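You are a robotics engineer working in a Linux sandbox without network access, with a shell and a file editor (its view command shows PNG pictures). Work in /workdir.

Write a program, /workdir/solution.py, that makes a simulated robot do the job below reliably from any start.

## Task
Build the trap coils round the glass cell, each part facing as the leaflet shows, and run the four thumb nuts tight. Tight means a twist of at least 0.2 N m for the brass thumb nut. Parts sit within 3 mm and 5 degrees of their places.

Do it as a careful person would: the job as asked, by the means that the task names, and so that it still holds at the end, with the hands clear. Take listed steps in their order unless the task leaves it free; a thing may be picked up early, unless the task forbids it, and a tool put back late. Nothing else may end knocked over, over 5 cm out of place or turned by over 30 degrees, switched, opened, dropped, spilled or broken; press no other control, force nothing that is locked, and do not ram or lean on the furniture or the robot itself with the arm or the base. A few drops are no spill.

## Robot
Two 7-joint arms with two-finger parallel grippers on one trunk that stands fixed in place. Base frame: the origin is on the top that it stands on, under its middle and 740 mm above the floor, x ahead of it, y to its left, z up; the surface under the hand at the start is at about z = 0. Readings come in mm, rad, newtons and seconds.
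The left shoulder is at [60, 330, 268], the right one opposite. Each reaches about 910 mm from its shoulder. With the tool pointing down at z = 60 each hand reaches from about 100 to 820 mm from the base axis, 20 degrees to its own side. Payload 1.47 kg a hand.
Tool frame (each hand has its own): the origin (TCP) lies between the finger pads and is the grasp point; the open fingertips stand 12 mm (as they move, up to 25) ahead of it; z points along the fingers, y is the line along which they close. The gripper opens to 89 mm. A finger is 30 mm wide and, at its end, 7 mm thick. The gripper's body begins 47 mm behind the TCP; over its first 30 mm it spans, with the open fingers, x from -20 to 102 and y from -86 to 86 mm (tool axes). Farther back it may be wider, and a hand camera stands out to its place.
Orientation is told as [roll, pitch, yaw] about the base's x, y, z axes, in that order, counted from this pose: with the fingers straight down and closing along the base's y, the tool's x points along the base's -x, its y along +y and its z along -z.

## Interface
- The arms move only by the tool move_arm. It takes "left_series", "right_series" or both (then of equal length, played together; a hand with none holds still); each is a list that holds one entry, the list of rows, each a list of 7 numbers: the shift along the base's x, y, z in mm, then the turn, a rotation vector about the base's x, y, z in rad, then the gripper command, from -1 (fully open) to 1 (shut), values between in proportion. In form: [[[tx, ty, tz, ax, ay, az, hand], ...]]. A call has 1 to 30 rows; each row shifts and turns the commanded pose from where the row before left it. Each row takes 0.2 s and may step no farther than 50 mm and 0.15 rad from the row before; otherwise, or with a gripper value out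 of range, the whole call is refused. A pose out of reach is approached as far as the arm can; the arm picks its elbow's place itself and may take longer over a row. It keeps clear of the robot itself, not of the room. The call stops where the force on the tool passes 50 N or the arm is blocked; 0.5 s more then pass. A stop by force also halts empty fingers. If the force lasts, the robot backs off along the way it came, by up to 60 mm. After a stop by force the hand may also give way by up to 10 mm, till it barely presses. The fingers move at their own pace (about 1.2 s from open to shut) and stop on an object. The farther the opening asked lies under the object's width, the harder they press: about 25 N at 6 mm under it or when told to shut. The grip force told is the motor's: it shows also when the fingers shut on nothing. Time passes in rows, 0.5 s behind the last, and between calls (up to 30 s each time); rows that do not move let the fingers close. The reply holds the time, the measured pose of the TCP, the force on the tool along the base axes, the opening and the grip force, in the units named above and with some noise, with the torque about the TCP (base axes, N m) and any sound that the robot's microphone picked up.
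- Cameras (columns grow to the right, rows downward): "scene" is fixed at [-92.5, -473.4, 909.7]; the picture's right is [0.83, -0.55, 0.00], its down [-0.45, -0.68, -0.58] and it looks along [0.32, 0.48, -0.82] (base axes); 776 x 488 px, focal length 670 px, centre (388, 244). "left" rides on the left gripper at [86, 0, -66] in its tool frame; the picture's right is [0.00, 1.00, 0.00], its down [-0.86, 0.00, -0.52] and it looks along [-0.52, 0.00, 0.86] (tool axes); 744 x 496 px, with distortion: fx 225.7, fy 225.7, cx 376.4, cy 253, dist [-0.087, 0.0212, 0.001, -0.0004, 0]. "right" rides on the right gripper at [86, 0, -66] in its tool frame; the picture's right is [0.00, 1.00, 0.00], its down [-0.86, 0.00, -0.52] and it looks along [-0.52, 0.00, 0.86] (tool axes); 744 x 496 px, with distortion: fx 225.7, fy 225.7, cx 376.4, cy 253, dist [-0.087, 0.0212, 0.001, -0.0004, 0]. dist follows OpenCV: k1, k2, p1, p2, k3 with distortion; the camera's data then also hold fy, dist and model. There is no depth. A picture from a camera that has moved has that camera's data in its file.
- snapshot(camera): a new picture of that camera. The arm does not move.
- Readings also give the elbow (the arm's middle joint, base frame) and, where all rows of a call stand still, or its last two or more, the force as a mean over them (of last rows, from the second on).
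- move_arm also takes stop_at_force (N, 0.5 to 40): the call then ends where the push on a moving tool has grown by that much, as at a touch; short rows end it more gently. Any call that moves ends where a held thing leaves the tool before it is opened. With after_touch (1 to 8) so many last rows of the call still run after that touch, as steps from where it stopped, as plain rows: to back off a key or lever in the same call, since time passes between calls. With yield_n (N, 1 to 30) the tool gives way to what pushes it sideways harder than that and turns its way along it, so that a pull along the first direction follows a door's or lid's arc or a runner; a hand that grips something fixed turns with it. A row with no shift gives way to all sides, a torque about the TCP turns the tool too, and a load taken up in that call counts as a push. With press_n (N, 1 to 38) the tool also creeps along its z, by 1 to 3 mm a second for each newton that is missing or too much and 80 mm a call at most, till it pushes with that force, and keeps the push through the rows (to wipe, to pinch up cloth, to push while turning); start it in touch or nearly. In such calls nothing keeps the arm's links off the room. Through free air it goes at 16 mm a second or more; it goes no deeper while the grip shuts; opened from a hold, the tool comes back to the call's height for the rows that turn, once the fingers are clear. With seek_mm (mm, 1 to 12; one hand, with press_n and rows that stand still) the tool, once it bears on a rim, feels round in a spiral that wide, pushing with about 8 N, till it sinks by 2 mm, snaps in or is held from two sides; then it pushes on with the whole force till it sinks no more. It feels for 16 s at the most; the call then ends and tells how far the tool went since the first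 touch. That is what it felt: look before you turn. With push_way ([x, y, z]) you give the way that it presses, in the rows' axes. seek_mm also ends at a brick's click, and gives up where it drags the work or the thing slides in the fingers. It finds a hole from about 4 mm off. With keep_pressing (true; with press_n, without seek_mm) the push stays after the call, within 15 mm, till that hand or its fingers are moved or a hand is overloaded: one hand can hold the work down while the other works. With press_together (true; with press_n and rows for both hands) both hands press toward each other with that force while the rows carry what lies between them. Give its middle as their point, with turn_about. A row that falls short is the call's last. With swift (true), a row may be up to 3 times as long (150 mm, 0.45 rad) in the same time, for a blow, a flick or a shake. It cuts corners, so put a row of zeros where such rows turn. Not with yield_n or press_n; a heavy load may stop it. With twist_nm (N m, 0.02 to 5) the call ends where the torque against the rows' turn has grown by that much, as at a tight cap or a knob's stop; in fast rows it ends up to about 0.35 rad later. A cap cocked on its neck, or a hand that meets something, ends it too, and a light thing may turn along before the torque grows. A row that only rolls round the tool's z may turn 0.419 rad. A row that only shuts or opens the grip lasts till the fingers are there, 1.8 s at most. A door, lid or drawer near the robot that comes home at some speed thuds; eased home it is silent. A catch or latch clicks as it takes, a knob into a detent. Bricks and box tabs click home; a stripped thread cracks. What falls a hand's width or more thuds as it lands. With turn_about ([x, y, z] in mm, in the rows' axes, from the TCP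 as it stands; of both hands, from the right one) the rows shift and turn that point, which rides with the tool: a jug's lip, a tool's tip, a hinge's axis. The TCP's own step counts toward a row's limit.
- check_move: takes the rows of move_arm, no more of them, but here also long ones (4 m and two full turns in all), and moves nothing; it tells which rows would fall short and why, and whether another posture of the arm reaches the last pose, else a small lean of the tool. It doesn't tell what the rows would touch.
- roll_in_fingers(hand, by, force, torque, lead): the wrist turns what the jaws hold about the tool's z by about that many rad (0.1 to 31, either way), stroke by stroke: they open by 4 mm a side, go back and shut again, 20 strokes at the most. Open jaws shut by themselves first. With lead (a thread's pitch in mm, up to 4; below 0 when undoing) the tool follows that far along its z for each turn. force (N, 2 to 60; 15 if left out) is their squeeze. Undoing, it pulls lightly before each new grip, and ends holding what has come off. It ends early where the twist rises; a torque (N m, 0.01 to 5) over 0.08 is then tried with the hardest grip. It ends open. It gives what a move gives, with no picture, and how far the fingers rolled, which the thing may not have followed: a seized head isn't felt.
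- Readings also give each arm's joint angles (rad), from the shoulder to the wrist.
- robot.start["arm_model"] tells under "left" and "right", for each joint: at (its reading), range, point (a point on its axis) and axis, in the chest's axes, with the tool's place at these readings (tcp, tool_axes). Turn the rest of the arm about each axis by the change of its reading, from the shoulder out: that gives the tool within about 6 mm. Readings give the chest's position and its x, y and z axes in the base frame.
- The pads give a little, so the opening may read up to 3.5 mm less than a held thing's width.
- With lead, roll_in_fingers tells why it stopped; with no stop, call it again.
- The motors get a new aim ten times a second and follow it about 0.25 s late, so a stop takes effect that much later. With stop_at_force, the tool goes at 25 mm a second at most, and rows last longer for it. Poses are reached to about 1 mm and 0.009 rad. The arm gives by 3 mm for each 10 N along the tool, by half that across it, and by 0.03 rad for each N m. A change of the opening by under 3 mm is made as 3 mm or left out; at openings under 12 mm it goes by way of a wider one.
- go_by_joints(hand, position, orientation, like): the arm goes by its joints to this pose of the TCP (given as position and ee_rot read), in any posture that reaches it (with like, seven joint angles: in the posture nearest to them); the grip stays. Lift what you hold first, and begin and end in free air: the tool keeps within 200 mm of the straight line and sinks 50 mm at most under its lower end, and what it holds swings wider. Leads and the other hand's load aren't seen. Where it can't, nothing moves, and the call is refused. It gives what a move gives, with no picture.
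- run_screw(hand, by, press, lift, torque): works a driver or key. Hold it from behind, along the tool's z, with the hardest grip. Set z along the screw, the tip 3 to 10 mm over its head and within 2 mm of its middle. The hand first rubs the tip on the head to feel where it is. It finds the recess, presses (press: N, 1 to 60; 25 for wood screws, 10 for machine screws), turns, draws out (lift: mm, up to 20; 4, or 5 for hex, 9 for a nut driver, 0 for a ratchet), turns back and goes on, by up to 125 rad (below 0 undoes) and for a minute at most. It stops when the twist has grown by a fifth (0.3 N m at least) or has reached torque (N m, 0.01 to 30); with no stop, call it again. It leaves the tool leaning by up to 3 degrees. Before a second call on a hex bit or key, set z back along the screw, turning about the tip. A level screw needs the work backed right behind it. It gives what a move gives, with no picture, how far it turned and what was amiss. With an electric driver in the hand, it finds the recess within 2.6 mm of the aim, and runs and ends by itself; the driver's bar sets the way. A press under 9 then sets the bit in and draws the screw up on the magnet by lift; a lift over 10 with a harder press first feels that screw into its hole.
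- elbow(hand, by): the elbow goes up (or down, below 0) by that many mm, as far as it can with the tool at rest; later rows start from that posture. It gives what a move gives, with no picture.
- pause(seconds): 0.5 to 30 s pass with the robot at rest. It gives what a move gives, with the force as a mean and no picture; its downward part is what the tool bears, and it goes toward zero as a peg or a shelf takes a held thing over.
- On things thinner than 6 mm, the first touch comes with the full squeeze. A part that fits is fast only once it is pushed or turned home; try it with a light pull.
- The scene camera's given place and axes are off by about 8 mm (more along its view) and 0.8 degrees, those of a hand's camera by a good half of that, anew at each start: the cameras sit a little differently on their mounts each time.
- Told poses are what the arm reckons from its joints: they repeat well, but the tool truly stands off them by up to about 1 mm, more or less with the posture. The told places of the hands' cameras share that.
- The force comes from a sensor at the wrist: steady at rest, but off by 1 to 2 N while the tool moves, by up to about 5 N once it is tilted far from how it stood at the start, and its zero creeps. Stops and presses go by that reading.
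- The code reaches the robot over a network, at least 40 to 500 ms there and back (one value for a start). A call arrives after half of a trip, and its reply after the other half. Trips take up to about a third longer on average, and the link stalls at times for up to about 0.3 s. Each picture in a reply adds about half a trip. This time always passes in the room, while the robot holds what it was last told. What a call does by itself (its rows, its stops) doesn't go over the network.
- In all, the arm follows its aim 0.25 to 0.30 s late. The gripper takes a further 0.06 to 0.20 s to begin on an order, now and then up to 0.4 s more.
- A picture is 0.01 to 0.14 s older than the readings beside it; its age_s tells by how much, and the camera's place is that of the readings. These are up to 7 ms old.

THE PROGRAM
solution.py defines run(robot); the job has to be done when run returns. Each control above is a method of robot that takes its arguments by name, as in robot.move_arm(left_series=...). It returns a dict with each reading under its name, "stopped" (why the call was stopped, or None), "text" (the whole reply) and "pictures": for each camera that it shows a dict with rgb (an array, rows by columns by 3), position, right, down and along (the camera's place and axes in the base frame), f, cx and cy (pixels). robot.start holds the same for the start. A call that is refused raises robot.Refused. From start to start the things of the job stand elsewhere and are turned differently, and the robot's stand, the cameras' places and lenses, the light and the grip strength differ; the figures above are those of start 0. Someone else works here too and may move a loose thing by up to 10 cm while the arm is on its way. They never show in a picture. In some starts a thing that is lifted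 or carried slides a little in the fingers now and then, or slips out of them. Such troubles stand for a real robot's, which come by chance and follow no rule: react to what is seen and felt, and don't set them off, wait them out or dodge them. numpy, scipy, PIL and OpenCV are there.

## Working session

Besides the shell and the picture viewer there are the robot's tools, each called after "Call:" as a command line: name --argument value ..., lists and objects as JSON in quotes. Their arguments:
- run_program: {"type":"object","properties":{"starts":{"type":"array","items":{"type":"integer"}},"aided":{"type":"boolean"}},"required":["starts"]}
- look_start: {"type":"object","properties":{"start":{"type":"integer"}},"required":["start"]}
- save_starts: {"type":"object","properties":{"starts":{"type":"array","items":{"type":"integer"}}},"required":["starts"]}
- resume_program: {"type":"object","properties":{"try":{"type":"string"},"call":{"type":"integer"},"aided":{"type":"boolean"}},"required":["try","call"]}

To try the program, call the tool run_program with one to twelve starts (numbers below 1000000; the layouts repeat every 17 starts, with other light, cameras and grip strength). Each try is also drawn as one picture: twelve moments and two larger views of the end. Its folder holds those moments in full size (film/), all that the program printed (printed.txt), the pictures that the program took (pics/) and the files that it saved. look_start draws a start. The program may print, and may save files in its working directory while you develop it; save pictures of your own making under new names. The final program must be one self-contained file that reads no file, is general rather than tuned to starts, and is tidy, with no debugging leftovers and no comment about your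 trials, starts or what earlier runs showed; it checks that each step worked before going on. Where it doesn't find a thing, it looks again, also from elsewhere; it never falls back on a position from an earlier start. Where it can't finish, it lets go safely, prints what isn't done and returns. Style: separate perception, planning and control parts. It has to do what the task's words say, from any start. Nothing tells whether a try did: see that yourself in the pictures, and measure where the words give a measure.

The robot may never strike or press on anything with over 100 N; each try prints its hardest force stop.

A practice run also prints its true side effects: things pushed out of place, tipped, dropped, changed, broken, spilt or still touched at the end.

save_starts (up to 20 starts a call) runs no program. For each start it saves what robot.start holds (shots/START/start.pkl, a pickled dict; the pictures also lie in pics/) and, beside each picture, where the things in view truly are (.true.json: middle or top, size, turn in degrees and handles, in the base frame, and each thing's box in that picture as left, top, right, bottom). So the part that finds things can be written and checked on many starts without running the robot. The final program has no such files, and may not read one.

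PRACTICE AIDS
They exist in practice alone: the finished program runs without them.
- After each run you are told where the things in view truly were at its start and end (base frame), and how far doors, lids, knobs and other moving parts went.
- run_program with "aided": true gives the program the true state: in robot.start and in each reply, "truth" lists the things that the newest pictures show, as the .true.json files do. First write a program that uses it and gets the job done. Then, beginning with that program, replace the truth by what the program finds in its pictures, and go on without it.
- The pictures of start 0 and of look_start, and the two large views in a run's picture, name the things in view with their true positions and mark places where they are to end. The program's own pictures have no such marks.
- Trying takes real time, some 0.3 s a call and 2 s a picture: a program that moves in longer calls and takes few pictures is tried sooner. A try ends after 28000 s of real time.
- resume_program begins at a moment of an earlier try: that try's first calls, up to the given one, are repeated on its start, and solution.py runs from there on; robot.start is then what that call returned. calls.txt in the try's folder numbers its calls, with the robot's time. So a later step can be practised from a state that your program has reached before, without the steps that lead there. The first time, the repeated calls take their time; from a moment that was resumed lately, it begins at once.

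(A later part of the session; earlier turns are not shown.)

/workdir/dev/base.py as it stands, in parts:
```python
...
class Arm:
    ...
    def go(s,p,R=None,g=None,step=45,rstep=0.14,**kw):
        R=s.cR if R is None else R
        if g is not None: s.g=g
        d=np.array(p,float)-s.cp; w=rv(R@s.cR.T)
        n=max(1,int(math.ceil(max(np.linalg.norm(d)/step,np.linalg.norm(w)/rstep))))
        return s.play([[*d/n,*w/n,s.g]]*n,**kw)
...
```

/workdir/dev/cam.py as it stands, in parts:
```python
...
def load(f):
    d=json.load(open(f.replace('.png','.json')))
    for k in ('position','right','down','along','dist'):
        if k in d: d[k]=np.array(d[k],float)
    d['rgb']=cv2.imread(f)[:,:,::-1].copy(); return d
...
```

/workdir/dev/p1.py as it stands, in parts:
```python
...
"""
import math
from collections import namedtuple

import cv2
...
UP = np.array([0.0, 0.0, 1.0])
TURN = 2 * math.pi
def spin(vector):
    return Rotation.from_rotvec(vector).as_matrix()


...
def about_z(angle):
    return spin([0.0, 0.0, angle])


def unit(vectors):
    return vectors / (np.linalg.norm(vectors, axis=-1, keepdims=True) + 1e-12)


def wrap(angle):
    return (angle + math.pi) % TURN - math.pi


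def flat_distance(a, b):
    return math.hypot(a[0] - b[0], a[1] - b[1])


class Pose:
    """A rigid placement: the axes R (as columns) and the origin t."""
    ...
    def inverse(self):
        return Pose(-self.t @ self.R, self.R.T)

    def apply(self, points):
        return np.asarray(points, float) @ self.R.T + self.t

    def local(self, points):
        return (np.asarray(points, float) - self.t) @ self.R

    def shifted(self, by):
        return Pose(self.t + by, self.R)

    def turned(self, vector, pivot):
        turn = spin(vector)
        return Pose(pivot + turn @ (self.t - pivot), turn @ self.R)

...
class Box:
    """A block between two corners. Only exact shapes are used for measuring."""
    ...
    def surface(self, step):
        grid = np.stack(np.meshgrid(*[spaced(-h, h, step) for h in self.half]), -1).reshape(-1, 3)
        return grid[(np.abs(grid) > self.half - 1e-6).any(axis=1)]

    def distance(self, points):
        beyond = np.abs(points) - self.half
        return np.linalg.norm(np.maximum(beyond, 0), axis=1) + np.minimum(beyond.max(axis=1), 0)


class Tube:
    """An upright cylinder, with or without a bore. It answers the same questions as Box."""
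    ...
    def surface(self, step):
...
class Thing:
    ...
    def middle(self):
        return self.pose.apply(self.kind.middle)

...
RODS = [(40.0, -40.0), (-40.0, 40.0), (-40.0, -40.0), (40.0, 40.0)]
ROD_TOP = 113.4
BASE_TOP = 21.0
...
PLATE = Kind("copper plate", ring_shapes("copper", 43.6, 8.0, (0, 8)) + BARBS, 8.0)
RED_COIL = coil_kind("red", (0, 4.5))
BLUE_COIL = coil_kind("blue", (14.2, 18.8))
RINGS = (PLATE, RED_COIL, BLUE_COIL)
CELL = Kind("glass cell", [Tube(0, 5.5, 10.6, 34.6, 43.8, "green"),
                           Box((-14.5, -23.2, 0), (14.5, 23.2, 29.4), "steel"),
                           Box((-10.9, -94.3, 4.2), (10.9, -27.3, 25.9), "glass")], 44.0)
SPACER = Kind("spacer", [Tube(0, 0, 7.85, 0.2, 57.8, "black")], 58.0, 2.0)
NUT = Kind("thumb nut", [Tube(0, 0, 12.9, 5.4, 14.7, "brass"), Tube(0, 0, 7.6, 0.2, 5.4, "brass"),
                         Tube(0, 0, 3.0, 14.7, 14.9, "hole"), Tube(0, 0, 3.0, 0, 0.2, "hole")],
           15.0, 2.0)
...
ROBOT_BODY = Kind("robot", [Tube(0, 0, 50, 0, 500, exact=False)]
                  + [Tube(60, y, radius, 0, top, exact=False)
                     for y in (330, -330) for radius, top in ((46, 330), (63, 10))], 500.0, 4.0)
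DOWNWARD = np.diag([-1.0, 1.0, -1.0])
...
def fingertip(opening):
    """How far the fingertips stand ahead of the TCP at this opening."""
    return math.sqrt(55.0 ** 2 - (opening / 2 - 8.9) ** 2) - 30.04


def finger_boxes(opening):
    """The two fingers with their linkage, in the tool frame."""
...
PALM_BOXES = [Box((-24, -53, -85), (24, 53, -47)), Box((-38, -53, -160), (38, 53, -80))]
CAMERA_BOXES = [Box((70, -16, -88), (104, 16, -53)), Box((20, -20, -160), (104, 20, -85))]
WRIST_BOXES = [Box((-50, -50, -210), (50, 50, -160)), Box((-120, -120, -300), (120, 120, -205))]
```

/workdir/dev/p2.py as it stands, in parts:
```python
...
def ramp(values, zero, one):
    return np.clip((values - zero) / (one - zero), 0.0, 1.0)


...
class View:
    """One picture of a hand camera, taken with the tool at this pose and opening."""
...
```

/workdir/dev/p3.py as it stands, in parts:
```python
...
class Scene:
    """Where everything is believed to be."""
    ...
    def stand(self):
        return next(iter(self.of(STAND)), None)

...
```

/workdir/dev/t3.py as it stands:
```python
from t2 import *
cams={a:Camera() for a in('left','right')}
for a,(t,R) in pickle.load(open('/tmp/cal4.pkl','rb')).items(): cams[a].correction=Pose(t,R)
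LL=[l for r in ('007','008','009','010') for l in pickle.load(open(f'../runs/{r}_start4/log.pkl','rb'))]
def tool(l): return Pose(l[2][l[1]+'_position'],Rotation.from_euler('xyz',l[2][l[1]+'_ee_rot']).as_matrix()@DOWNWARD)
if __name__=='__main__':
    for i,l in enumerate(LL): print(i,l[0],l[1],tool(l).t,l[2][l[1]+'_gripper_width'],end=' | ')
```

View /workdir/pics/t.png

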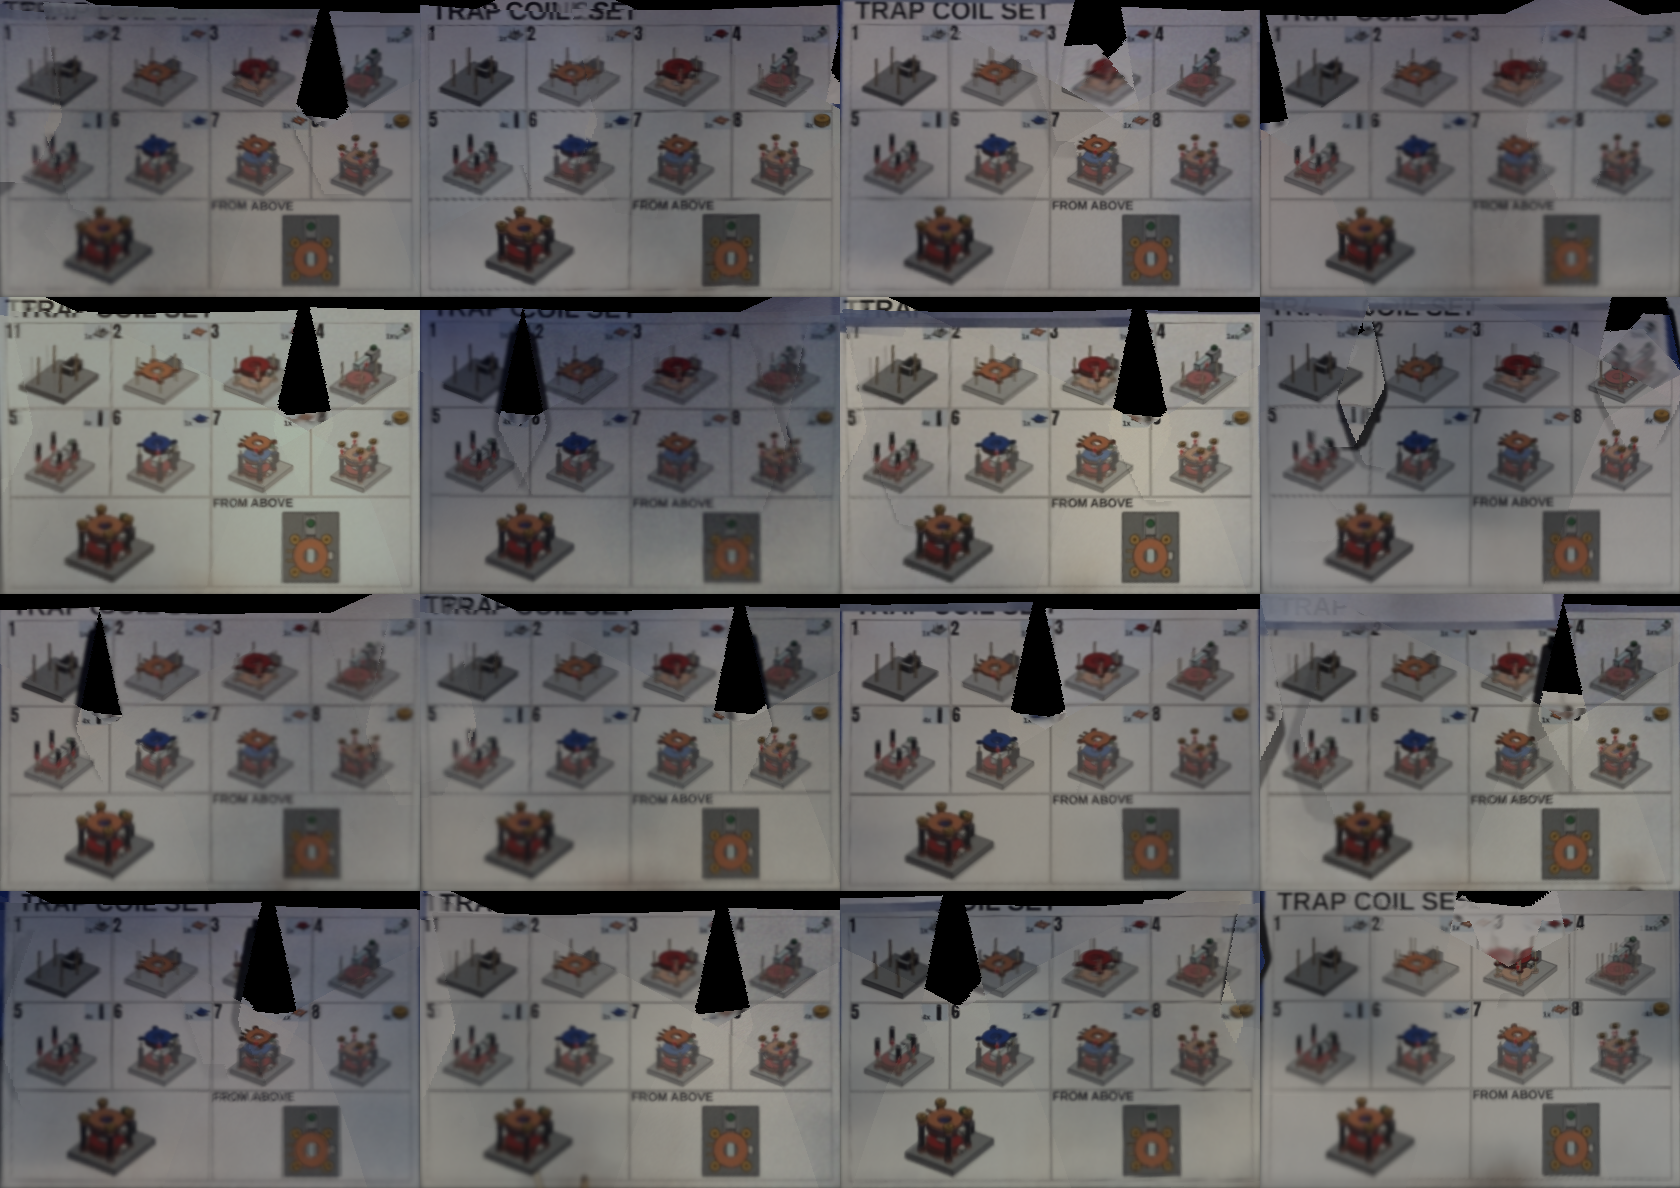

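```bash
cd /workdir/dev && python3 - <<'E'
s=open('p1.py').read()
s=s.replace('''import math
from collections import namedtuple
''','''import heapq
import math
from collections import namedtuple
from functools import lru_cache
from itertools import count, product
''')
s=s.replace('''
    def distance(self, points):
        beyond = np.abs(points) - self.half
        return np.linalg.norm(np.maximum(beyond, 0), axis=1) + np.minimum(beyond.max(axis=1), 0)
''','')
s=s.replace('''WRIST_BOXES = [Box((-50, -50, -210), (50, 50, -160)), Box((-120, -120, -300), (120, 120, -205))]
''','''WRIST_TUBE = Tube(0, 0, 48, -290, -160)
''')
open('p1.py','w').write(s)
E
cat > p4.py <<'E'

# =============================================================================================
# Planning
# =============================================================================================

# The leaflet's steps: each part's seat in the stand's frame, and the height of its underside
# where it first meets the rods or the cradle.
Step = namedtuple("Step", "kind seat entry")
STEPS = ([Step(PLATE, Pose((0, 0, BASE_TOP)), ROD_TOP), Step(RED_COIL, Pose((0, 0, 29)), ROD_TOP),
          Step(CELL, Pose((0, 74.4, 49)), 54.0)]
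         + [Step(SPACER, Pose((x, y, 33.5)), ROD_TOP) for x, y in RODS]
         + [Step(BLUE_COIL, Pose((0, 0, 78)), ROD_TOP - 14.2), Step(PLATE, Pose((0, 0, 97)), ROD_TOP)]
         + [Step(NUT, Pose((x, y, 110.5)), ROD_TOP) for x, y in RODS])
ROUND = (SPACER, NUT)
TRAVEL_HEIGHT = 135.0

# The opening that the fingers read on a part, and the one with which they come and go.
Jaws = namedtuple("Jaws", "width opening")
JAWS = {PLATE: Jaws(30.5, 41.0), RED_COIL: Jaws(30.7, 41.0), BLUE_COIL: Jaws(30.7, 41.0),
        CELL: Jaws(30.0, 42.0), SPACER: Jaws(15.2, 27.0), NUT: Jaws(25.2, 37.0)}

# A way to hold a part: the tool's pose in the part's frame, and how awkward that is.
Hold = namedtuple("Hold", "tool cost")
# A way to move a part: the tool's poses for taking it and for letting it go.
Move = namedtuple("Move", "arm thing pick put")


@lru_cache(maxsize=None)
def holds(kind):
    """Rings are taken by their wall with one finger in the bore, the rest across their body."""
    def pads_on(spot, heading, lean=0.0, aside=0.0, depth=0.0):
        turn = about_z(heading) @ spin([0, lean, 0]) @ DOWNWARD
        return Pose(spot - turn @ [aside, 0, fingertip(JAWS[kind].width) - depth], turn)

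    quarter = TURN / 4
    if kind in RINGS:
        sides = (quarter, -quarter, 0.0 if kind is PLATE else math.pi)
        return [Hold(pads_on(about_z(side) @ [27, 0, 1.6 if kind is PLATE else 2.5], side + way), 0)
                for side in sides for way in (quarter, -quarter)]
    height, headings, depths, asides = {
        CELL: (19.0, (quarter, -quarter), (9, 7, 5), (0,)),
        SPACER: (45.0, (0,), (7, 5.5, 4), (0, 4, -4, 8, -8, 11, -11)),
        NUT: (10.5, (0,), (7, 5.5, 4), (0, 4, -4, 8, -8, 11, -11))}[kind]
    return [Hold(pads_on(height * UP, heading, lean, aside, depth),
                 3 * abs(lean) + 0.1 * abs(aside) + 0.2 * (depths[0] - depth))
            for heading, lean, aside, depth
            in product(headings, np.radians(np.arange(-60, 61, 15)), asides, depths)]


def faces(kind, pose):
    """The poses of a part that can't be told from this one."""
    if kind not in ROUND:
        return [pose]
    ends = [pose]
    if kind is SPACER and pose.tilt > 1:
        ends.append(pose @ Pose().turned([0, math.pi, 0], kind.middle))
    return [end @ Pose(R=about_z(k * TURN / 24)) for end in ends for k in range(24)]


@lru_cache(maxsize=None)
def hand_points(opening, closed):
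    """Points on the hand, in the tool frame, as it closes from the one opening to the other."""
    fine = finger_boxes(opening) + finger_boxes(closed)[::4]
    coarse = PALM_BOXES + CAMERA_BOXES + [WRIST_TUBE]
    return np.vstack([shape.pose.apply(shape.surface(step))
                      for shapes, step in ((fine, 5.0), (coarse, 9.0)) for shape in shapes])


class Relief:
    """How high the things stand over each spot of the table, and within margins round it."""

    GRAIN = 2.0
    CORNER = np.array([-400.0, -1000.0])
    CELLS = (700, 1000)
    MARGINS = (2, 4, 8, 16)

    def __init__(self, things):
        heights = np.zeros(self.CELLS, np.float32)
        points = np.vstack([thing.points for thing in things])
        np.maximum.at(heights, self._cells(points), points[:, 2])
        self.layers = []
        for margin in self.MARGINS:
            steps = np.arange(-margin, margin + 1, self.GRAIN)
            disc = np.hypot(*np.meshgrid(steps, steps)) < margin + 1
            self.layers.append(cv2.dilate(heights, disc.astype(np.uint8)))
        self.room = cv2.distanceTransform((heights == 0).astype(np.uint8), cv2.DIST_L2, 5)

    def _cells(self, points):
        cells = np.rint((points[:, :2] - self.CORNER) / self.GRAIN).astype(int)
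        return tuple(np.clip(cells[:, axis], 0, self.CELLS[axis] - 1) for axis in (0, 1))

    def clearance(self, points, above=1.0):
        """The widest margin that these points keep from all that reaches up to them, or 0."""
        cells, kept = self._cells(points), 0
        for margin, layer in zip(self.MARGINS, self.layers):
            if (points[:, 2] < layer[cells] + above).any():
                break
            kept = margin
        return kept

    def room_at(self, spots):
        """How far the table is bare round each spot."""
        return self.room[self._cells(spots)] * self.GRAIN


class Arm:
    """Where an arm reaches and how it swings.

    Its polar coordinates are the wrist's radius and bearing from the shoulder, the height of
    the TCP, the tool's roll and pitch, and its twist: the yaw counted from that bearing. The
    last joint ends its travel at twists of 0 and one turn.
    """

    WRIST = 247.0
    CRANK = 76.0
    JOINT = Tube(0, 0, 48, -45, 45).surface(12.0)

    def __init__(self, side):
        self.side = side
        self.shoulder = np.array([60.0, 330.0 * side, 268.0])

    def polar(self, tool, twist=math.pi):
        x, y, _ = tool.t - self.WRIST * tool.axis - self.shoulder
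        roll, pitch, yaw = Rotation.from_matrix(tool.R @ DOWNWARD).as_euler("xyz")
        bearing = math.atan2(y, x)
        return np.array([math.hypot(x, y), bearing, tool.t[2], roll, pitch,
                         twist + wrap(yaw - bearing - twist)])

    def tool_at(self, polar):
        radius, bearing, height, roll, pitch, twist = polar
        turn = Rotation.from_euler("xyz", [roll, pitch, bearing + twist]).as_matrix() @ DOWNWARD
        x, y, _ = self.shoulder + about_z(bearing)[:, 0] * radius + self.WRIST * turn[:, 2]
        return Pose((x, y, height), turn)

    def joint(self, tool):
        """Where the forearm ends."""
        wrist = tool.t - self.WRIST * tool.axis
        inward = self.shoulder - wrist
        return wrist + self.CRANK * unit(inward - inward @ tool.axis * tool.axis)

    def stretch(self, tool):
        return np.linalg.norm(self.joint(tool) - self.shoulder)

    def clearance(self, tool, points, relief, above=1.0):
        return relief.clearance(np.vstack([tool.apply(points), self.joint(tool) + self.JOINT]), above)

    def cost(self, tool, points, relief):
        """How awkward it is to come straight down to this pose; infinite where it can't be done."""
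        lean, stretch = math.pi - tool.tilt, self.stretch(tool)
        if lean > 1.1 or abs(tool.R[2, 1]) > 0.2 or not 104 < stretch < 640:
            return math.inf
        twist = abs(self.polar(tool)[5] - math.pi)
        clearance = self.clearance(tool, points, relief) if twist < math.pi - 0.4 else 0
        return ({0: math.inf, 2: 4.0, 4: 1.5, 8: 0.3, 16: 0.0}[clearance] + 1.5 * lean
                + 0.05 * twist ** 2 + ramp(stretch, 140, 104) + ramp(stretch, 500, 640))

    def route(self, start, twist, goal, points, relief):
        """Poses from start to goal that swing round the shoulder clear of all things, or None."""
        first, last = self.polar(start, twist), self.polar(goal)
        change = np.abs(last - first)
        length = math.hypot(change[0], change[1] * max(first[0], last[0]), change[2])
        shares = np.linspace(0, 1, 2 + int(max(length / 40, (change[1] + change[3:].sum()) / 0.14)))
        hump = np.sqrt(np.maximum(np.sin(math.pi * shares), 0))[:, None]
        enough = min(self.clearance(pose, points, relief, 8) for pose in (start, goal))
        detours = sorted(product((0, 50, 100, 160, -60), (0, 50, 110, 180)),
                         key=lambda detour: abs(detour[0]) + detour[1])
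        for wanted, (inward, rise) in product((16, 8, 4), detours):
            polars = first + shares[:, None] * (last - first) + hump * [-inward, 0, rise, 0, 0, 0]
            poses = [self.tool_at(polar) for polar in polars[1:]]
            if all(100 < self.stretch(pose) < 645
                   and self.clearance(pose, points, relief, 8) >= min(wanted, enough)
                   for pose in poses[:-1]):
                return poses
        return None


def raised(tool, points, height=TRAVEL_HEIGHT):
    """The pose straight above this one at which none of the points is under that height."""
    return tool.shifted(max(height - tool.apply(points)[:, 2].min(), 0) * UP)


def mountable(kind, tool):
    """Whether a part that is held so, by the tool in its frame, can go straight to its seat."""
    return kind is not NUT or (tool.tilt > math.pi - 0.07 and flat_distance(tool.t, (0, 0)) < 2)


class Planner:
    """Chooses how to take a part and where to put it.

    A part goes to its seat if it can. If not, it is stood on a bare spot to be taken anew.
    """

    RELAY_COST = 4.0

    def __init__(self, arms, scene, step):
        self.arms, self.scene, self.kind = arms, scene, step.kind
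        self.seat = scene.stand.pose @ step.seat
        jaws = JAWS[step.kind]
        self.points = hand_points(jaws.opening, jaws.width)

    def relief_without(self, thing):
        return Relief([other for other in self.scene.obstacles if other is not thing])

    def ranked(self, arm, tool, poses, relief):
        """The tool's poses on a part in one of these poses, with their costs, best first."""
        tools = [pose @ tool for pose in poses]
        costs = [arm.cost(tool, self.points, relief) for tool in tools]
        return [(costs[k], tools[k]) for k in np.argsort(costs) if costs[k] < math.inf]

    def bare_spots(self, near, relief):
        """Poses on the bare table, not far from this point, in which to stand the part."""
        x, y = np.meshgrid(np.arange(150, 480, 15.0), np.arange(-450, 451, 15.0))
        spots = np.stack([x, y, 0 * x], -1).reshape(-1, 3)
        room = relief.room_at(spots) - np.hypot(*self.kind.points.T[:2]).max()
        spans = np.array([np.hypot(*(spots - arm.shoulder).T[:2]) for arm in self.arms])
        cost = (np.hypot(*(spots - near).T[:2]) / 300 + 4 * ramp(room, 70, 10)
                + 2 * ramp(spans.min(axis=0), 270, 190))
        cost[(room < 10) | (spans.min(axis=0) < 190)] = math.inf
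        poses = []
        while len(poses) < 6 * 12 and cost.min() < math.inf:
            spot = spots[cost.argmin()]
            poses += [Pose(spot, about_z(k * TURN / 12)) for k in range(12)]
            cost[np.linalg.norm(spots - spot, axis=1) < 70] = math.inf
        return poses

    def seats(self, arm, tool, relief):
        if not mountable(self.kind, tool):
            return []
        return self.ranked(arm, tool, faces(self.kind, self.seat), relief)

    def relays(self, arm, tool, spots, relief):
        ranks = [[(cost + 0.3 * k / 12, put) for cost, put
                  in self.ranked(arm, tool, spots[k:k + 12], relief)] for k in range(0, len(spots), 12)]
        return sorted((rank for spot in ranks for rank in spot), key=lambda rank: rank[0])

    def moves(self, things):
        """The ways to take one of these parts and be rid of it again, best first."""
        queue, order = [], count()
        for thing in things:
            relief = self.relief_without(thing)
            spots = self.bare_spots(thing.middle, relief)
            for arm, hold, relay in product(self.arms, holds(self.kind), (False, True)):
                if relay or thing.pose.tilt < 0.1:
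                    task = arm, thing, hold.tool, spots if relay else None, relief
                    queue.append((hold.cost + relay * self.RELAY_COST, next(order), task))
        heapq.heapify(queue)
        while queue:
            cost, _, task = heapq.heappop(queue)
            if isinstance(task, Move):
                yield task
                continue
            arm, thing, tool, spots, relief = task
            picks = self.ranked(arm, tool, faces(self.kind, thing.pose), relief)
            if picks:
                puts = (self.seats(arm, tool, relief) if spots is None
                        else self.relays(arm, tool, spots, relief))
                for rank, ((pick_cost, pick), (put_cost, put)) in enumerate(product(picks[:4], puts[:1])):
                    heapq.heappush(queue, (cost + pick_cost + put_cost + 0.5 * rank, next(order),
                                           Move(arm, thing, pick, put)))
E
cat > t7.py <<'E'
import sys,time,pickle
exec(''.join(open(f'/workdir/dev/p{i}.py').read() for i in (1,2,3,4)))
np.set_printoptions(precision=0,suppress=True,linewidth=170)
K={k.name:k for k in (*STOCK,ROBOT_BODY)}
def scene(n):
    s=Scene(); s.loose=[Thing(K[a],Pose(t,R)) for a,t,R in pickle.load(open(f'/tmp/scene{n}.pkl','rb')) if a!='robot']; return s
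arms=[Arm(1),Arm(-1)]
if __name__=='__main__':
  for n in [int(a) for a in sys.argv[1:]]:
    s=scene(n); t0=time.time(); out=[]; cur={a:a.tool_at([340,.65*a.side,300,0,0,3.14]) for a in arms}
    for step in STEPS:
        for att in range(4):
            P=Planner(arms,s,step); m=next(P.moves(s.of(step.kind)),None)
            if m is None: out.append(f'NONE {step.kind.name} {[t.middle for t in s.of(step.kind)]}'); s.loose.remove(s.of(step.kind)[0]); s.mounted.append(Thing(step.kind,P.seat)); break
            rel=P.relief_without(m.thing); hold=m.pick.inverse()@m.thing.pose; end=Thing(step.kind,m.put@hold); seated=np.linalg.norm(end.middle-P.seat.apply(step.kind.middle))<1
            a=m.arm; pts=np.vstack([P.points,hold.apply(step.kind.points)])
            r1=a.route(cur[a],3.14,raised(m.pick,P.points),P.points,Relief(s.things)); r2=a.route(raised(m.pick,pts),3.14,raised(m.put,pts),pts,rel); cur[a]=raised(m.put,pts)
            c=[a.clearance(p,P.points,rel) for p in (m.pick,m.put)]; l=[round(180-math.degrees(p.tilt)) for p in (m.pick,m.put)]
            if not seated or min(c)<4 or max(l)>0 or not r1 or not r2: out.append(f"{step.kind.name} {m.thing.middle} {'L' if a.side>0 else 'R'} clear{c} lean{l} D{a.stretch(m.pick):.0f} {'' if seated else 'RELAY '+str(end.middle)} {'' if r1 and r2 else 'NOROUTE'+str((bool(r1),bool(r2)))}")
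            s.loose.remove(m.thing)
            if seated: s.mounted.append(Thing(step.kind,P.seat)); break
            s.loose.append(Thing(step.kind,Pose(end.middle-step.kind.middle,about_z(end.pose.yaw))))
    print(n,f'{time.time()-t0:.0f}s'); [print('    ',o) for o in out]
E
(OMP_NUM_THREADS=1 python3 t7.py 0 1 2 3 4 5 6 7 > /tmp/a.txt 2>&1 & OMP_NUM_THREADS=1 python3 t7.py 8 9 10 11 12 13 14 16 > /tmp/b.txt 2>&1; wait); cat /tmp/a.txt /tmp/b.txt
```

```text
0 22s
     spacer [ 399. -336.    8.] R clear[16, 16] lean[60, 30] D364 RELAY [ 405. -375.   29.] 
     spacer [ 405. -375.   29.] R clear[16, 16] lean[0, 0] D275 RELAY [ 405. -375.   29.] 
     spacer [ 405. -375.   29.] R clear[16, 16] lean[0, 0] D275 RELAY [ 405. -375.   29.] 
     spacer [ 405. -375.   29.] R clear[16, 16] lean[0, 0] D275 RELAY [ 405. -375.   29.] 
     NONE copper plate [array([ 79., 188.,   4.])]
     thumb nut [ 235. -307.   10.] R clear[8, 16] lean[43, 0] D144 RELAY [ 315. -420.    8.] 
1 28s
     spacer [ 222. -110.   29.] L clear[16, 2] lean[0, 0] D395  
     spacer [463. 165.  29.] L clear[16, 2] lean[0, 0] D362  
2 14s
     spacer [ 273. -424.    7.] R clear[8, 16] lean[59, 30] D233 RELAY [ 420. -390.   29.] 
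     spacer [ 420. -390.   29.] R clear[16, 2] lean[0, 0] D292  
3 24s
     spacer [ 412. -639.   29.] R clear[16, 16] lean[0, 0] D394 RELAY [ 300. -405.   29.] 
     spacer [ 300. -405.   29.] R clear[16, 16] lean[0, 0] D180 RELAY [ 300. -405.   29.] 
     spacer [ 300. -405.   29.] R clear[16, 16] lean[0, 0] D180 RELAY [ 300. -405.   29.] 
     spacer [ 300. -405.   29.] R clear[16, 16] lean[0, 0] D180 RELAY [ 300. -405.   29.] 
4 28s
     spacer [ 184. -171.   29.] L clear[16, 2] lean[0, 0] D442  
     spacer [ 399. -293.   37.] R clear[16, 2] lean[0, 0] D270  
5 33s
     spacer [ 166. -491.   29.] R clear[16, 16] lean[0, 0] D124 RELAY [ 315. -315.   29.] 
     spacer [ 315. -315.   29.] R clear[16, 16] lean[0, 0] D184 RELAY [ 315. -315.   29.] 
     spacer [ 315. -315.   29.] R clear[16, 16] lean[0, 0] D184 RELAY [ 315. -315.   29.] 
     spacer [ 315. -315.   29.] R clear[16, 16] lean[0, 0] D184 RELAY [ 315. -315.   29.] 
     thumb nut [ 135. -431.    8.] R clear[16, 16] lean[15, 15] D122 RELAY [ 375. -240.    8.] 
     thumb nut [ 397. -381.    8.] R clear[4, 16] lean[0, 0] D264 RELAY [ 405. -300.    8.] 
6 19s
     spacer [ 121. -159.   29.] L clear[16, 2] lean[0, 0] D419  
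     thumb nut [ 454. -243.   10.] R clear[8, 16] lean[28, 15] D462 RELAY [ 435. -105.    8.] 
7 96s
     spacer [ 471. -127.   29.] R clear[16, 16] lean[0, 0] D385 RELAY [ 330. -330.   29.] 
     spacer [ 330. -330.   29.] R clear[16, 16] lean[0, 0] D198 RELAY [ 330. -330.   29.] 
     spacer [ 330. -330.   29.] R clear[16, 16] lean[0, 0] D198 RELAY [ 330. -330.   29.] 
     spacer [ 330. -330.   29.] R clear[16, 16] lean[0, 0] D198 RELAY [ 330. -330.   29.] 
     spacer [ 352. -190.   37.] R clear[16, 16] lean[0, 0] D252 RELAY [ 330. -330.   29.] 
     spacer [ 330. -330.   29.] R clear[16, 16] lean[0, 0] D198 RELAY [ 330. -330.   29.] 
     spacer [ 330. -330.   29.] R clear[16, 16] lean[0, 0] D198 RELAY [ 330. -330.   29.] 
     spacer [ 330. -330.   29.] R clear[16, 16] lean[0, 0] D198 RELAY [ 330. -330.   29.] 
8 28s
     spacer [ 276. -361.   29.] R clear[16, 2] lean[0, 0] D148  
     spacer [ 484. -177.   29.] R clear[16, 2] lean[0, 0] D377  
     spacer [ 159. -497.   29.] R clear[16, 2] lean[0, 0] D125  
9 32s
     spacer [ 401. -234.   37.] R clear[16, 2] lean[0, 0] D283  
     spacer [ 507. -219.   29.] R clear[16, 2] lean[0, 0] D387  
10 55s
     spacer [ 466. -459.   29.] R clear[16, 16] lean[0, 0] D353 RELAY [ 285. -180.   29.] 
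     spacer [ 285. -180.   29.] R clear[16, 16] lean[0, 0] D199 RELAY [ 285. -180.   29.] 
     spacer [ 285. -180.   29.] R clear[16, 16] lean[0, 0] D199 RELAY [ 285. -180.   29.] 
     spacer [ 285. -180.   29.] R clear[16, 16] lean[0, 0] D199 RELAY [ 285. -180.   29.] 
11 21s
     spacer [ 565. -317.   29.] R clear[16, 2] lean[0, 0] D431  
     spacer [ 600. -179.   29.] R clear[16, 2] lean[0, 0] D486  
12 18s
     glass cell [190. 437.  22.] L clear[16, 16] lean[15, 15] D128  
     spacer [ 217. -300.   29.] L clear[16, 2] lean[0, 0] D575  
     thumb nut [ 293. -160.   11.] L clear[8, 16] lean[43, 0] D335 RELAY [300. -75.   7.] 
13 25s
     spacer [ 330. -240.   37.] R clear[16, 2] lean[0, 0] D214  
     spacer [ 485. -294.    8.] R clear[16, 16] lean[30, 60] D500 RELAY [ 465. -420.   29.] 
     spacer [ 465. -420.   29.] R clear[16, 2] lean[0, 0] D341  
     thumb nut [87. -9.  8.] L clear[16, 16] lean[15, 15] D293 RELAY [150. -15.   8.] 
14 38s
     spacer [ 194. -198.   29.] L clear[16, 2] lean[0, 0] D471  
     spacer [ 463. -420.   29.] R clear[16, 2] lean[0, 0] D339  
     spacer [ 365. -431.   37.] R clear[16, 2] lean[0, 0] D250  
     spacer [ 225. -471.   37.] R clear[16, 2] lean[0, 0] D150  
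     thumb nut [ 125. -435.    8.] R clear[16, 16] lean[15, 15] D120 RELAY [ 330. -300.    8.] 
16 33s
     spacer [  66. -143.   29.] R clear[16, 16] lean[0, 0] D119 RELAY [ 195. -105.   29.] 
     spacer [ 195. -105.   29.] R clear[16, 16] lean[0, 0] D191 RELAY [ 195. -105.   29.] 
     spacer [ 195. -105.   29.] R clear[16, 16] lean[0, 0] D191 RELAY [ 195. -105.   29.] 
     spacer [ 195. -105.   29.] R clear[16, 16] lean[0, 0] D191 RELAY [ 195. -105.   29.] 
     thumb nut [ 359. -329.    8.] R clear[2, 16] lean[0, 0] D223  
```

```bash
cd /workdir/dev && python3 - <<'E'
s=open('p4.py').read()
s=s.replace('''    def __init__(self, things):
        heights = np.zeros(self.CELLS, np.float32)
        points = np.vstack([thing.points for thing in things])
''','''    def __init__(self, things, spared=None):
        """What stands right under the spared point is left out: the rod that a part goes on."""
        heights = np.zeros(self.CELLS, np.float32)
        points = np.vstack([thing.points for thing in things])
        if spared is not None:
            points = points[np.hypot(*(points - spared).T[:2]) > 3.5]
''')
s=s.replace('''        self.points = hand_points(jaws.opening, jaws.width)
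''','''        self.points = hand_points(jaws.opening, jaws.width)
        self.seat_relief = Relief(scene.obstacles, spared=self.seat.t)
''')
s=s.replace('''    def seats(self, arm, tool, relief):
        if not mountable(self.kind, tool):
            return []
        return self.ranked(arm, tool, faces(self.kind, self.seat), relief)''','''    def seats(self, arm, tool):
        if not mountable(self.kind, tool):
            return []
        return self.ranked(arm, tool, faces(self.kind, self.seat), self.seat_relief)''')
s=s.replace('''                puts = (self.seats(arm, tool, relief) if spots is None
                        else self.relays(arm, tool, spots, relief))''','''                puts = self.relays(arm, tool, spots, relief) if spots else self.seats(arm, tool)''')
open('p4.py','w').write(s)
s=open('t7.py').read()
s=s.replace("c=[a.clearance(p,P.points,rel) for p in (m.pick,m.put)]","c=[a.clearance(m.pick,P.points,rel),a.clearance(m.put,P.points,P.seat_relief if seated else rel)]")
open('t7.py','w').write(s)
E
cat > /tmp/d.py <<'E'
import sys; sys.path.insert(0,'/workdir/dev')
from t7 import *
s=scene(0); th=[t for t in s.of(PLATE) if t.middle[0]<100][0]; P=Planner(arms,s,STEPS[0]); rel=P.relief_without(th)
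print(th.pose.t,th.pose.yaw,th.pose.tilt)
for a in arms:
  for h in holds(PLATE):
    T=th.pose@h.tool; pts=np.vstack([T.apply(P.points),a.joint(T)+a.JOINT]); bad=pts[pts[:,2]<rel.layers[0][rel._cells(pts)]+1]
    print(a.side,T.t,round(a.stretch(T)),round(a.polar(T)[5],2),a.clearance(T,P.points,rel),bad[:2].tolist())
E
python3 /tmp/d.py; (OMP_NUM_THREADS=1 python3 t7.py 0 1 2 3 4 5 6 7 > /tmp/a.txt 2>&1 & OMP_NUM_THREADS=1 python3 t7.py 8 9 10 11 12 13 14 16 > /tmp/b.txt 2>&1; wait); cat /tmp/a.txt /tmp/b.txt
```

```text
[ 79. 188.   0.] 1.7612596221242887 0.0
1 [ 53. 183.  26.] 72 0.24 0 [[41.00333207200683, 286.2912316753043, 114.19220204238522], [41.00333207200683, 286.2912316753043, 105.44220204238522]]
1 [ 53. 183.  26.] 72 3.38 0 [[59.42005450059174, 282.39274568991806, 228.19220204238525], [59.42005450059174, 282.39274568991806, 318.19220204238525]]
1 [106. 193.  26.] 69 3.01 0 [[84.64706209214975, 288.78102658423234, 228.19220204238525], [73.24366447700115, 287.396403430329, 228.19220204238525]]
1 [106. 193.  26.] 69 6.15 0 [[72.06999861827296, 283.62435528088565, 114.19220204238522], [72.06999861827296, 283.62435528088565, 105.44220204238522]]
1 [ 74. 214.  26.] 41 4.78 0 [[65.79676002725725, 281.8273250037681, 111.19220204238522], [65.79676002725725, 281.8273250037681, 106.30831000361843]]
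1 [ 74. 214.  26.] 41 1.64 0 [[74.63400971783565, 283.5311494977731, 111.19220204238522], [74.63400971783565, 283.5311494977731, 106.30831000361843]]
-1 [ 53. 183.  26.] 437 3.32 0 [[41.00333207200683, 286.2912316753043, 114.19220204238522], [41.00333207200683, 286.2912316753043, 105.44220204238522]]
-1 [ 53. 183.  26.] 437 0.18 16 []
-1 [106. 193.  26.] 449 0.28 16 []
-1 [106. 193.  26.] 449 3.42 0 [[72.06999861827296, 283.62435528088565, 114.19220204238522], [72.06999861827296, 283.62435528088565, 105.44220204238522]]
-1 [ 74. 214.  26.] 468 1.79 0 [[65.79676002725725, 281.8273250037681, 111.19220204238522], [65.79676002725725, 281.8273250037681, 106.30831000361843]]
-1 [ 74. 214.  26.] 468 4.93 0 [[74.63400971783565, 283.5311494977731, 111.19220204238522], [74.63400971783565, 283.5311494977731, 106.30831000361843]]
0 6s
     spacer [ 399. -336.    8.] R clear[16, 16] lean[60, 30] D364 RELAY [ 405. -375.   29.] 
     NONE copper plate [array([ 79., 188.,   4.])]
     thumb nut [ 235. -307.   10.] R clear[8, 16] lean[43, 0] D144 RELAY [ 330. -390.    8.] 
1 4s
2 4s
     spacer [ 273. -424.    7.] R clear[8, 16] lean[59, 30] D233 RELAY [ 420. -390.   29.] 
3 3s
4 3s
5 11s
     thumb nut [ 135. -431.    8.] R clear[16, 16] lean[15, 15] D122 RELAY [ 330. -300.    8.] 
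     thumb nut [ 397. -381.    8.] R clear[4, 16] lean[0, 0] D264 RELAY [ 390. -300.    8.] 
6 4s
     thumb nut [ 454. -243.   10.] R clear[8, 16] lean[28, 15] D462 RELAY [ 435. -105.    8.] 
7 3s
8 3s
9 4s
10 5s
     spacer [ 133. -406.   29.] R clear[16, 16] lean[15, 15] D121  
11 3s
12 5s
     glass cell [190. 437.  22.] L clear[16, 16] lean[15, 15] D128  
     thumb nut [ 293. -160.   11.] L clear[8, 16] lean[43, 0] D335 RELAY [300. -75.   7.] 
13 8s
     spacer [ 485. -294.    8.] R clear[16, 16] lean[30, 60] D500 RELAY [ 465. -420.   29.] 
     thumb nut [87. -9.  8.] L clear[16, 16] lean[15, 15] D293 RELAY [150. -15.   8.] 
14 5s
     thumb nut [ 125. -435.    8.] R clear[16, 16] lean[15, 15] D120 RELAY [ 330. -300.    8.] 
16 5s
     thumb nut [ 359. -329.    8.] R clear[2, 16] lean[0, 0] D223  
```

```bash
cd /workdir && for r in 008 010; do echo == $r; sed -n '/^def run/,$p' runs/${r}_start4/solution.py; cat runs/${r}_start4/printed.txt | cut -c1-420 | tail -30; done; tail -12 runs/010_start4/calls.txt | cut -c1-200
```

```text
== 008
def run(robot):
    L=Arm(robot,'left',(0.6,0.1,0)); Rr=Arm(robot,'right',(-0.6,1.0,0))
    Rr.go([300,-480,300])
    ring(L,(404.97,339.28,-91.92),1.2,math.pi,8)
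    L.fly([300,480,300],1.5)
    ring(Rr,(275.0,-87.53,-75.2),2,0,19)
    Rr.fly([300,-480,300],1.5)
    a=math.radians(82.66); p=np.array([248.31,457.82,0])+rz(a)@[0,35.5,12+24.6]
    L.fly([p[0],p[1],200],a+math.pi/2,1-50/44.4); L.settle(p+[0,0,35],rpy(0,0,a+math.pi/2),.6); L.go(p,step=8,stop_at_force=8); L.grip(0); L.say('grip'); L.snap('grip')
    L.go([p[0],p[1],200]); L.say('up'); L.snap('up')
    q=st(0,74.3,54+12+24.6+3); L.fly([q[0],q[1],200],SY+math.pi/2); L.settle(q,rpy(0,0,SY+math.pi/2)); L.snap('hover'); L.say('hover')
    L.by([0,0,-20],step=2,stop_at_force=5); L.say('enter'); L.snap('seat'); L.grip(44); L.go([q[0],q[1],200]); L.snap('out')
    L.fly([300,480,300],1.5)
def spacer(A,c,z0,rod,yaw,yaw2):
    p=np.array([c[0],c[1],z0+38+25.])
    A.fly([p[0],p[1],200],yaw,1-36/44.4); A.settle(p+[0,0,25],rpy(0,0,yaw),.5); A.snap('above'); A.go(p,step=8,stop_at_force=5)
    A.grip(0); A.say('grip'); A.go([p[0],p[1],200]); A.say('up'); A.snap('up')
    q=st(*rod,114+63+3)
    A.fly([q[0],q[1],200],yaw2); A.settle(q,rpy(0,0,yaw2)); A.snap('hover')
    A.by([0,0,-14],step=2,stop_at_force=4); A.say('enter')
    if A.rep['stopped']:
        A.play([[0,0,0,0,0,0,A.g]]*2,press_n=8,seek_mm=3); A.sync(); A.say('seek'); print(A.rep['text'][-400:])
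    A.by([0,0,-80],step=5,stop_at_force=6); A.say('slide')
    A.grip(26); A.go([A.cp[0],A.cp[1],200])
def nut(A,c,z0,rod,yaw,yaw2):
    p=np.array([c[0],c[1],z0+4+24.8])
    A.fly([p[0],p[1],200],yaw,1-44/44.4); A.settle(p+[0,0,16],rpy(0,0,yaw),.5); A.snap('above'); A.go(p,step=8,stop_at_force=5)
    A.grip(0); A.say('grip'); A.go([p[0],p[1],200]); A.say('up'); A.snap('up')
    q=st(*rod,114+28.8+3)
    A.fly([q[0],q[1],200],yaw2); A.settle(q,rpy(0,0,yaw2)); A.snap('hover')
    A.by([0,0,-14],step=1,stop_at_force=4); A.say('enter'); A.snap('on')
def run(robot):
    L=Arm(robot,'left',(0.6,0.1,0)); Rr=Arm(robot,'right',(-0.6,1.0,0))
    spacer(Rr,(399,-294),8,(-40,40),1.57,3.14)
    spacer(Rr,(184,-172),0,(-40,-40),3.14,3.14)
    spacer(Rr,(250,-334),0,(40,40),3.14,3.14)
    spacer(Rr,(448,-351),0,(40,-40),1.57,3.14)
    ring(Rr,(433.15,-73.26,-134.36),2,0,19)
    Rr.fly([300,-480,300],1.5)
    ring(L,(234.81,280.01,11.44),1.2,math.pi,8)
    L.fly([300,480,300],1.5)
    nut(Rr,(238,-203),0,(40,-40),3.14,3.14)
   settle 1 [ 0.1 -0.4  0.2] [ 4.  0. -2.]
 110.1 grip: p[ 398.9 -293.7   70.9] r[0.0, 0.006, 1.572] F[ 0.3 -0.3 -0.4] M[0.04 0.04 0.  ] w14.8 f27.9  
 111.4 up: p[ 398.9 -293.2  200. ] r[0.0, 0.0, 1.569] F[ 0.6 -0.7  0.2] M[0.1  0.07 0.  ] w14.8 f27.3  
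fly fix 
Traceback (most recent call last):
  File "solution.py", line 98, in run
    spacer(Rr,(399,-294),8,(-40,40),1.57,3.14)
    ~~~~~~^^^^^^^^^^^^^^^^^^^^^^^^^^^^^^^^^^^^
  File "solution.py", line 83, in spacer
    A.fly([q[0],q[1],200],yaw2); A.settle(q,rpy(0,0,yaw2)); A.snap('hover')
                                 ~~~~~~~~^^^^^^^^^^^^^^^^^
  File "solution.py", line 50, in settle
    s.play([[e[0]*.7,e[1]*.7,4,0,0,w[2]*.7,s.g],[0,0,-4,0,0,0,s.g]])
    ~~~~~~^^^^^^^^^^^^^^^^^^^^^^^^^^^^^^^^^^^^^^^^^^^^^^^^^^^^^^^^^^
  File "solution.py", line 23, in play
    rep=s.r.move_arm(**{s.n+'_series':[ch]},**kw); s.take(rep)
Refused: row 1 steps farther than a row can; nothing moved
== 010
def run(robot):
    L=Arm(robot,'left',(0.6,0.1,0)); Rr=Arm(robot,'right',(-0.6,1.0,0))
    Rr.go([300,-480,300])
    ring(L,(404.97,339.28,-91.92),1.2,math.pi,8)
    L.fly([300,480,300],1.5)
    ring(Rr,(275.0,-87.53,-75.2),2,0,19)
    Rr.fly([300,-480,300],1.5)
    a=math.radians(82.66); p=np.array([248.31,457.82,0])+rz(a)@[0,35.5,12+24.6]
    L.fly([p[0],p[1],200],a+math.pi/2,1-50/44.4); L.settle(p+[0,0,35],rpy(0,0,a+math.pi/2),.6); L.go(p,step=8,stop_at_force=8); L.grip(0); L.say('grip'); L.snap('grip')
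    L.go([p[0],p[1],200]); L.say('up'); L.snap('up')
    q=st(0,74.3,54+12+24.6+3); L.fly([q[0],q[1],200],SY+math.pi/2); L.settle(q,rpy(0,0,SY+math.pi/2)); L.snap('hover'); L.say('hover')
    L.by([0,0,-20],step=2,stop_at_force=5); L.say('enter'); L.snap('seat'); L.grip(44); L.go([q[0],q[1],200]); L.snap('out')
    L.fly([300,480,300],1.5)
def spacer(A,c,z0,rod,yaw,yaw2):
    p=np.array([c[0],c[1],z0+38+25.])
    A.fly([p[0],p[1],200],yaw,1-36/44.4); A.settle(p+[0,0,25],rpy(0,0,yaw),.5); A.snap('above'); A.go(p,step=8,stop_at_force=5)
    A.grip(0); A.say('grip'); A.go([p[0],p[1],200]); A.say('up'); A.snap('up')
    q=st(*rod,114+63+3)
    A.fly([q[0],q[1],200],yaw2); A.settle(q,rpy(0,0,yaw2)); A.snap('hover')
    A.by([0,0,-14],step=2,stop_at_force=4); A.say('enter')
    if A.rep['stopped']:
        A.play([[0,0,0,0,0,0,A.g]]*2,press_n=8,seek_mm=3); A.sync(); A.say('seek'); print(A.rep['text'][-400:])
    A.by([0,0,-80],step=5,stop_at_force=6); A.say('slide')
    A.grip(26); A.go([A.cp[0],A.cp[1],200])
def nut(A,c,z0,rod,yaw,yaw2):
    p=np.array([c[0],c[1],z0+4+24.8])
    A.fly([p[0],p[1],200],yaw,1-44/44.4); A.settle(p+[0,0,16],rpy(0,0,yaw),.5); A.snap('above'); A.go(p,step=8,stop_at_force=5)
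    A.grip(0); A.say('grip'); A.go([p[0],p[1],200]); A.say('up'); A.snap('up')
    q=st(*rod,114+28.8+3)
    A.fly([q[0],q[1],200],yaw2); A.settle(q,rpy(0,0,yaw2)); A.snap('hover')
    A.by([0,0,-14],step=1,stop_at_force=4); A.say('enter'); A.snap('on')
def run(robot):
    L=Arm(robot,'left',(0.6,0.1,0)); Rr=Arm(robot,'right',(-0.6,1.0,0))
    spacer(Rr,(399,-294),8,(-40,40),1.57,3.14)
    spacer(Rr,(184,-172),0,(-40,-40),3.14,3.14)
    spacer(Rr,(250,-334),0,(40,40),3.14,3.14)
    spacer(Rr,(448,-351),0,(40,-40),1.57,3.14)
    ring(Rr,(433.15,-73.26,-134.36),2,0,19)
    Rr.fly([300,-480,300],1.5)
    ring(L,(234.81,280.01,11.44),1.2,math.pi,8)
    L.fly([300,480,300],1.5)
    nut(Rr,(238,-203),0,(40,-40),3.14,3.14)
def run(robot):
    A=Arm(robot,'right',(-0.6,1.0,0)); A.say('start')
    for k in range(5):
        t=time.time()
        rep=robot.roll_in_fingers(hand='right',by=12.56,force=15,torque=0.3,lead=1.0); A.take(rep); A.sync(); A.say('roll'); print(A.q, round(time.time()-t), [ (k,v) for k,v in rep.items() if 'allow' in k]); A.snap('roll')
 278.0 start: p[324.   57.1 139.7] r[-0.005, 0.005, -3.14] F[ 0.9  1.6 -2. ] M[-0.02 -0.04  0.01] w25.2 f27.4  {'taken': '', 'arm_model': {'left': {'at': [0.68033, -0.26721, -0.25272, 2.18742, -0.07051, 1.21492, -2.6803], 'range': [[-3.05433, 3.05433], [-2.02458, 2.05949], [-3.05433, 3.05433], [-0.05236, 3.15905], [-3.05433, 3.05433], [-1.65806, 3.10669], [-3.05433, 3.05433]], 'point': [[60.0, 330.0, 0.0], [60.0, 330
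 330.6 roll: p[323.9  57.1 139.3] r[0.002, -0.004, 3.136] F[-0.4 -0.2 -0.6] M[ 0.02 -0.08 -0.01] w38.4 f0.1  {'fingers rolled': 12.566, 'strokes': 6}
[1.613, 0.138, -0.658, 2.178, 0.113, 0.86, 0.892] 69 []
 384.4 roll: p[324.   57.1 137.9] r[0.007, -0.008, 3.133] F[-0.1 -0.3 -0.4] M[ 0.03 -0.02  0.  ] w38.4 f0.1  {'fingers rolled': 12.566, 'strokes': 6}
[1.613, 0.147, -0.66, 2.173, 0.122, 0.867, 0.887] 93 []
 438.4 roll: p[324.2  57.2 136.4] r[0.016, -0.012, 3.138] F[-0.2 -0.6 -0.5] M[ 0.08 -0.05  0.  ] w38.4 f0.1  {'fingers rolled': 12.566, 'strokes': 6}
[1.588, 0.155, -0.634, 2.164, 0.119, 0.876, 0.885] 121 []
 453.8 roll: p[323.8  57.3 136.3] r[0.014, -0.008, 3.07] F[ 0.  -0.5 -0.2] M[ 0.07 -0.01  0.01] w38.4 f0.2 the twist at the wrist {'fingers rolled': 0.698, 'strokes': 2}
[1.504, 0.143, -0.546, 2.168, 0.098, 0.871, 0.969] 31 []
 466.4 roll: p[324.2  57.1 136.1] r[0.011, -0.01, 2.997] F[ 0.1 -0.6 -0.5] M[0.08 0.01 0.01] w38.8 f0.0 the twist at the wrist {'fingers rolled': 0.017, 'strokes': 2}
[1.489, 0.141, -0.532, 2.171, 0.099, 0.866, 1.04] 23 []
193 277.8 s move_arm
194 278.0 s snapshot
195 330.6 s roll_in_fingers
196 330.7 s snapshot
197 384.4 s roll_in_fingers
198 384.6 s snapshot
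199 438.4 s roll_in_fingers
200 438.5 s snapshot
201 453.8 s roll_in_fingers
202 454.0 s snapshot
203 466.4 s roll_in_fingers
204 466.6 s snapshot
```

```bash
cd /workdir/dev && cat > t8.py <<'E'
from t3 import *
exec(open('p4.py').read())
S=Pose((363.94,96.75,0),about_z(math.radians(-89.73)))
k=0; ims=[]; seq={}
for i,l in enumerate(LL):
    if l[0] not in('hover','out','roll','on'): continue
    T=tool(l); w=l[2][l[1]+'_gripper_width']; v=View(l[3],cams[l[1]],T,w)
    if np.hypot(*(T.t-S.t)[:2])>100: continue
    print(i,l[0],l[1],S.local(T.t),w)
E
python3 t8.py
```

```text
2 hover left [  0.42 -27.54 143.2 ] 30.4
4 out left [  0.22 -27.34 200.7 ] 41.2
7 hover right [  1.03 -26.15 141.8 ] 30.4
9 out right [  0.73 -26.24 199.7 ] 41.2
12 hover left [ 0.   74.36 93.6 ] 30.0
14 out left [ -0.01  73.06 200.4 ] 44.4
19 hover right [-39.16  40.84 180.3 ] 14.8
22 hover right [-39.14 -39.56 180.6 ] 16.0
25 hover right [ 41.14  40.37 180.  ] 14.8
28 hover right [ 40.77 -39.23 179.1 ] 16.0
31 hover right [  0.82 -26.54 143.7 ] 30.8
33 out right [  1.22 -26.85 200.2 ] 41.2
36 hover left [ -0.08 -27.34 142.2 ] 30.4
38 out left [ -0.18 -27.54 200.3 ] 41.2
41 hover right [ 40.96 -39.53 145.8 ] 25.2
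42 on right [ 40.36 -39.43 139.7 ] 25.2
43 roll right [ 40.46 -39.63 139.3 ] 38.4
44 roll right [ 40.46 -39.53 137.9 ] 38.4
45 roll right [ 40.37 -39.33 136.4 ] 38.4
46 roll right [ 40.26 -39.73 136.3 ] 38.4
47 roll right [ 40.47 -39.33 136.1 ] 38.8
```

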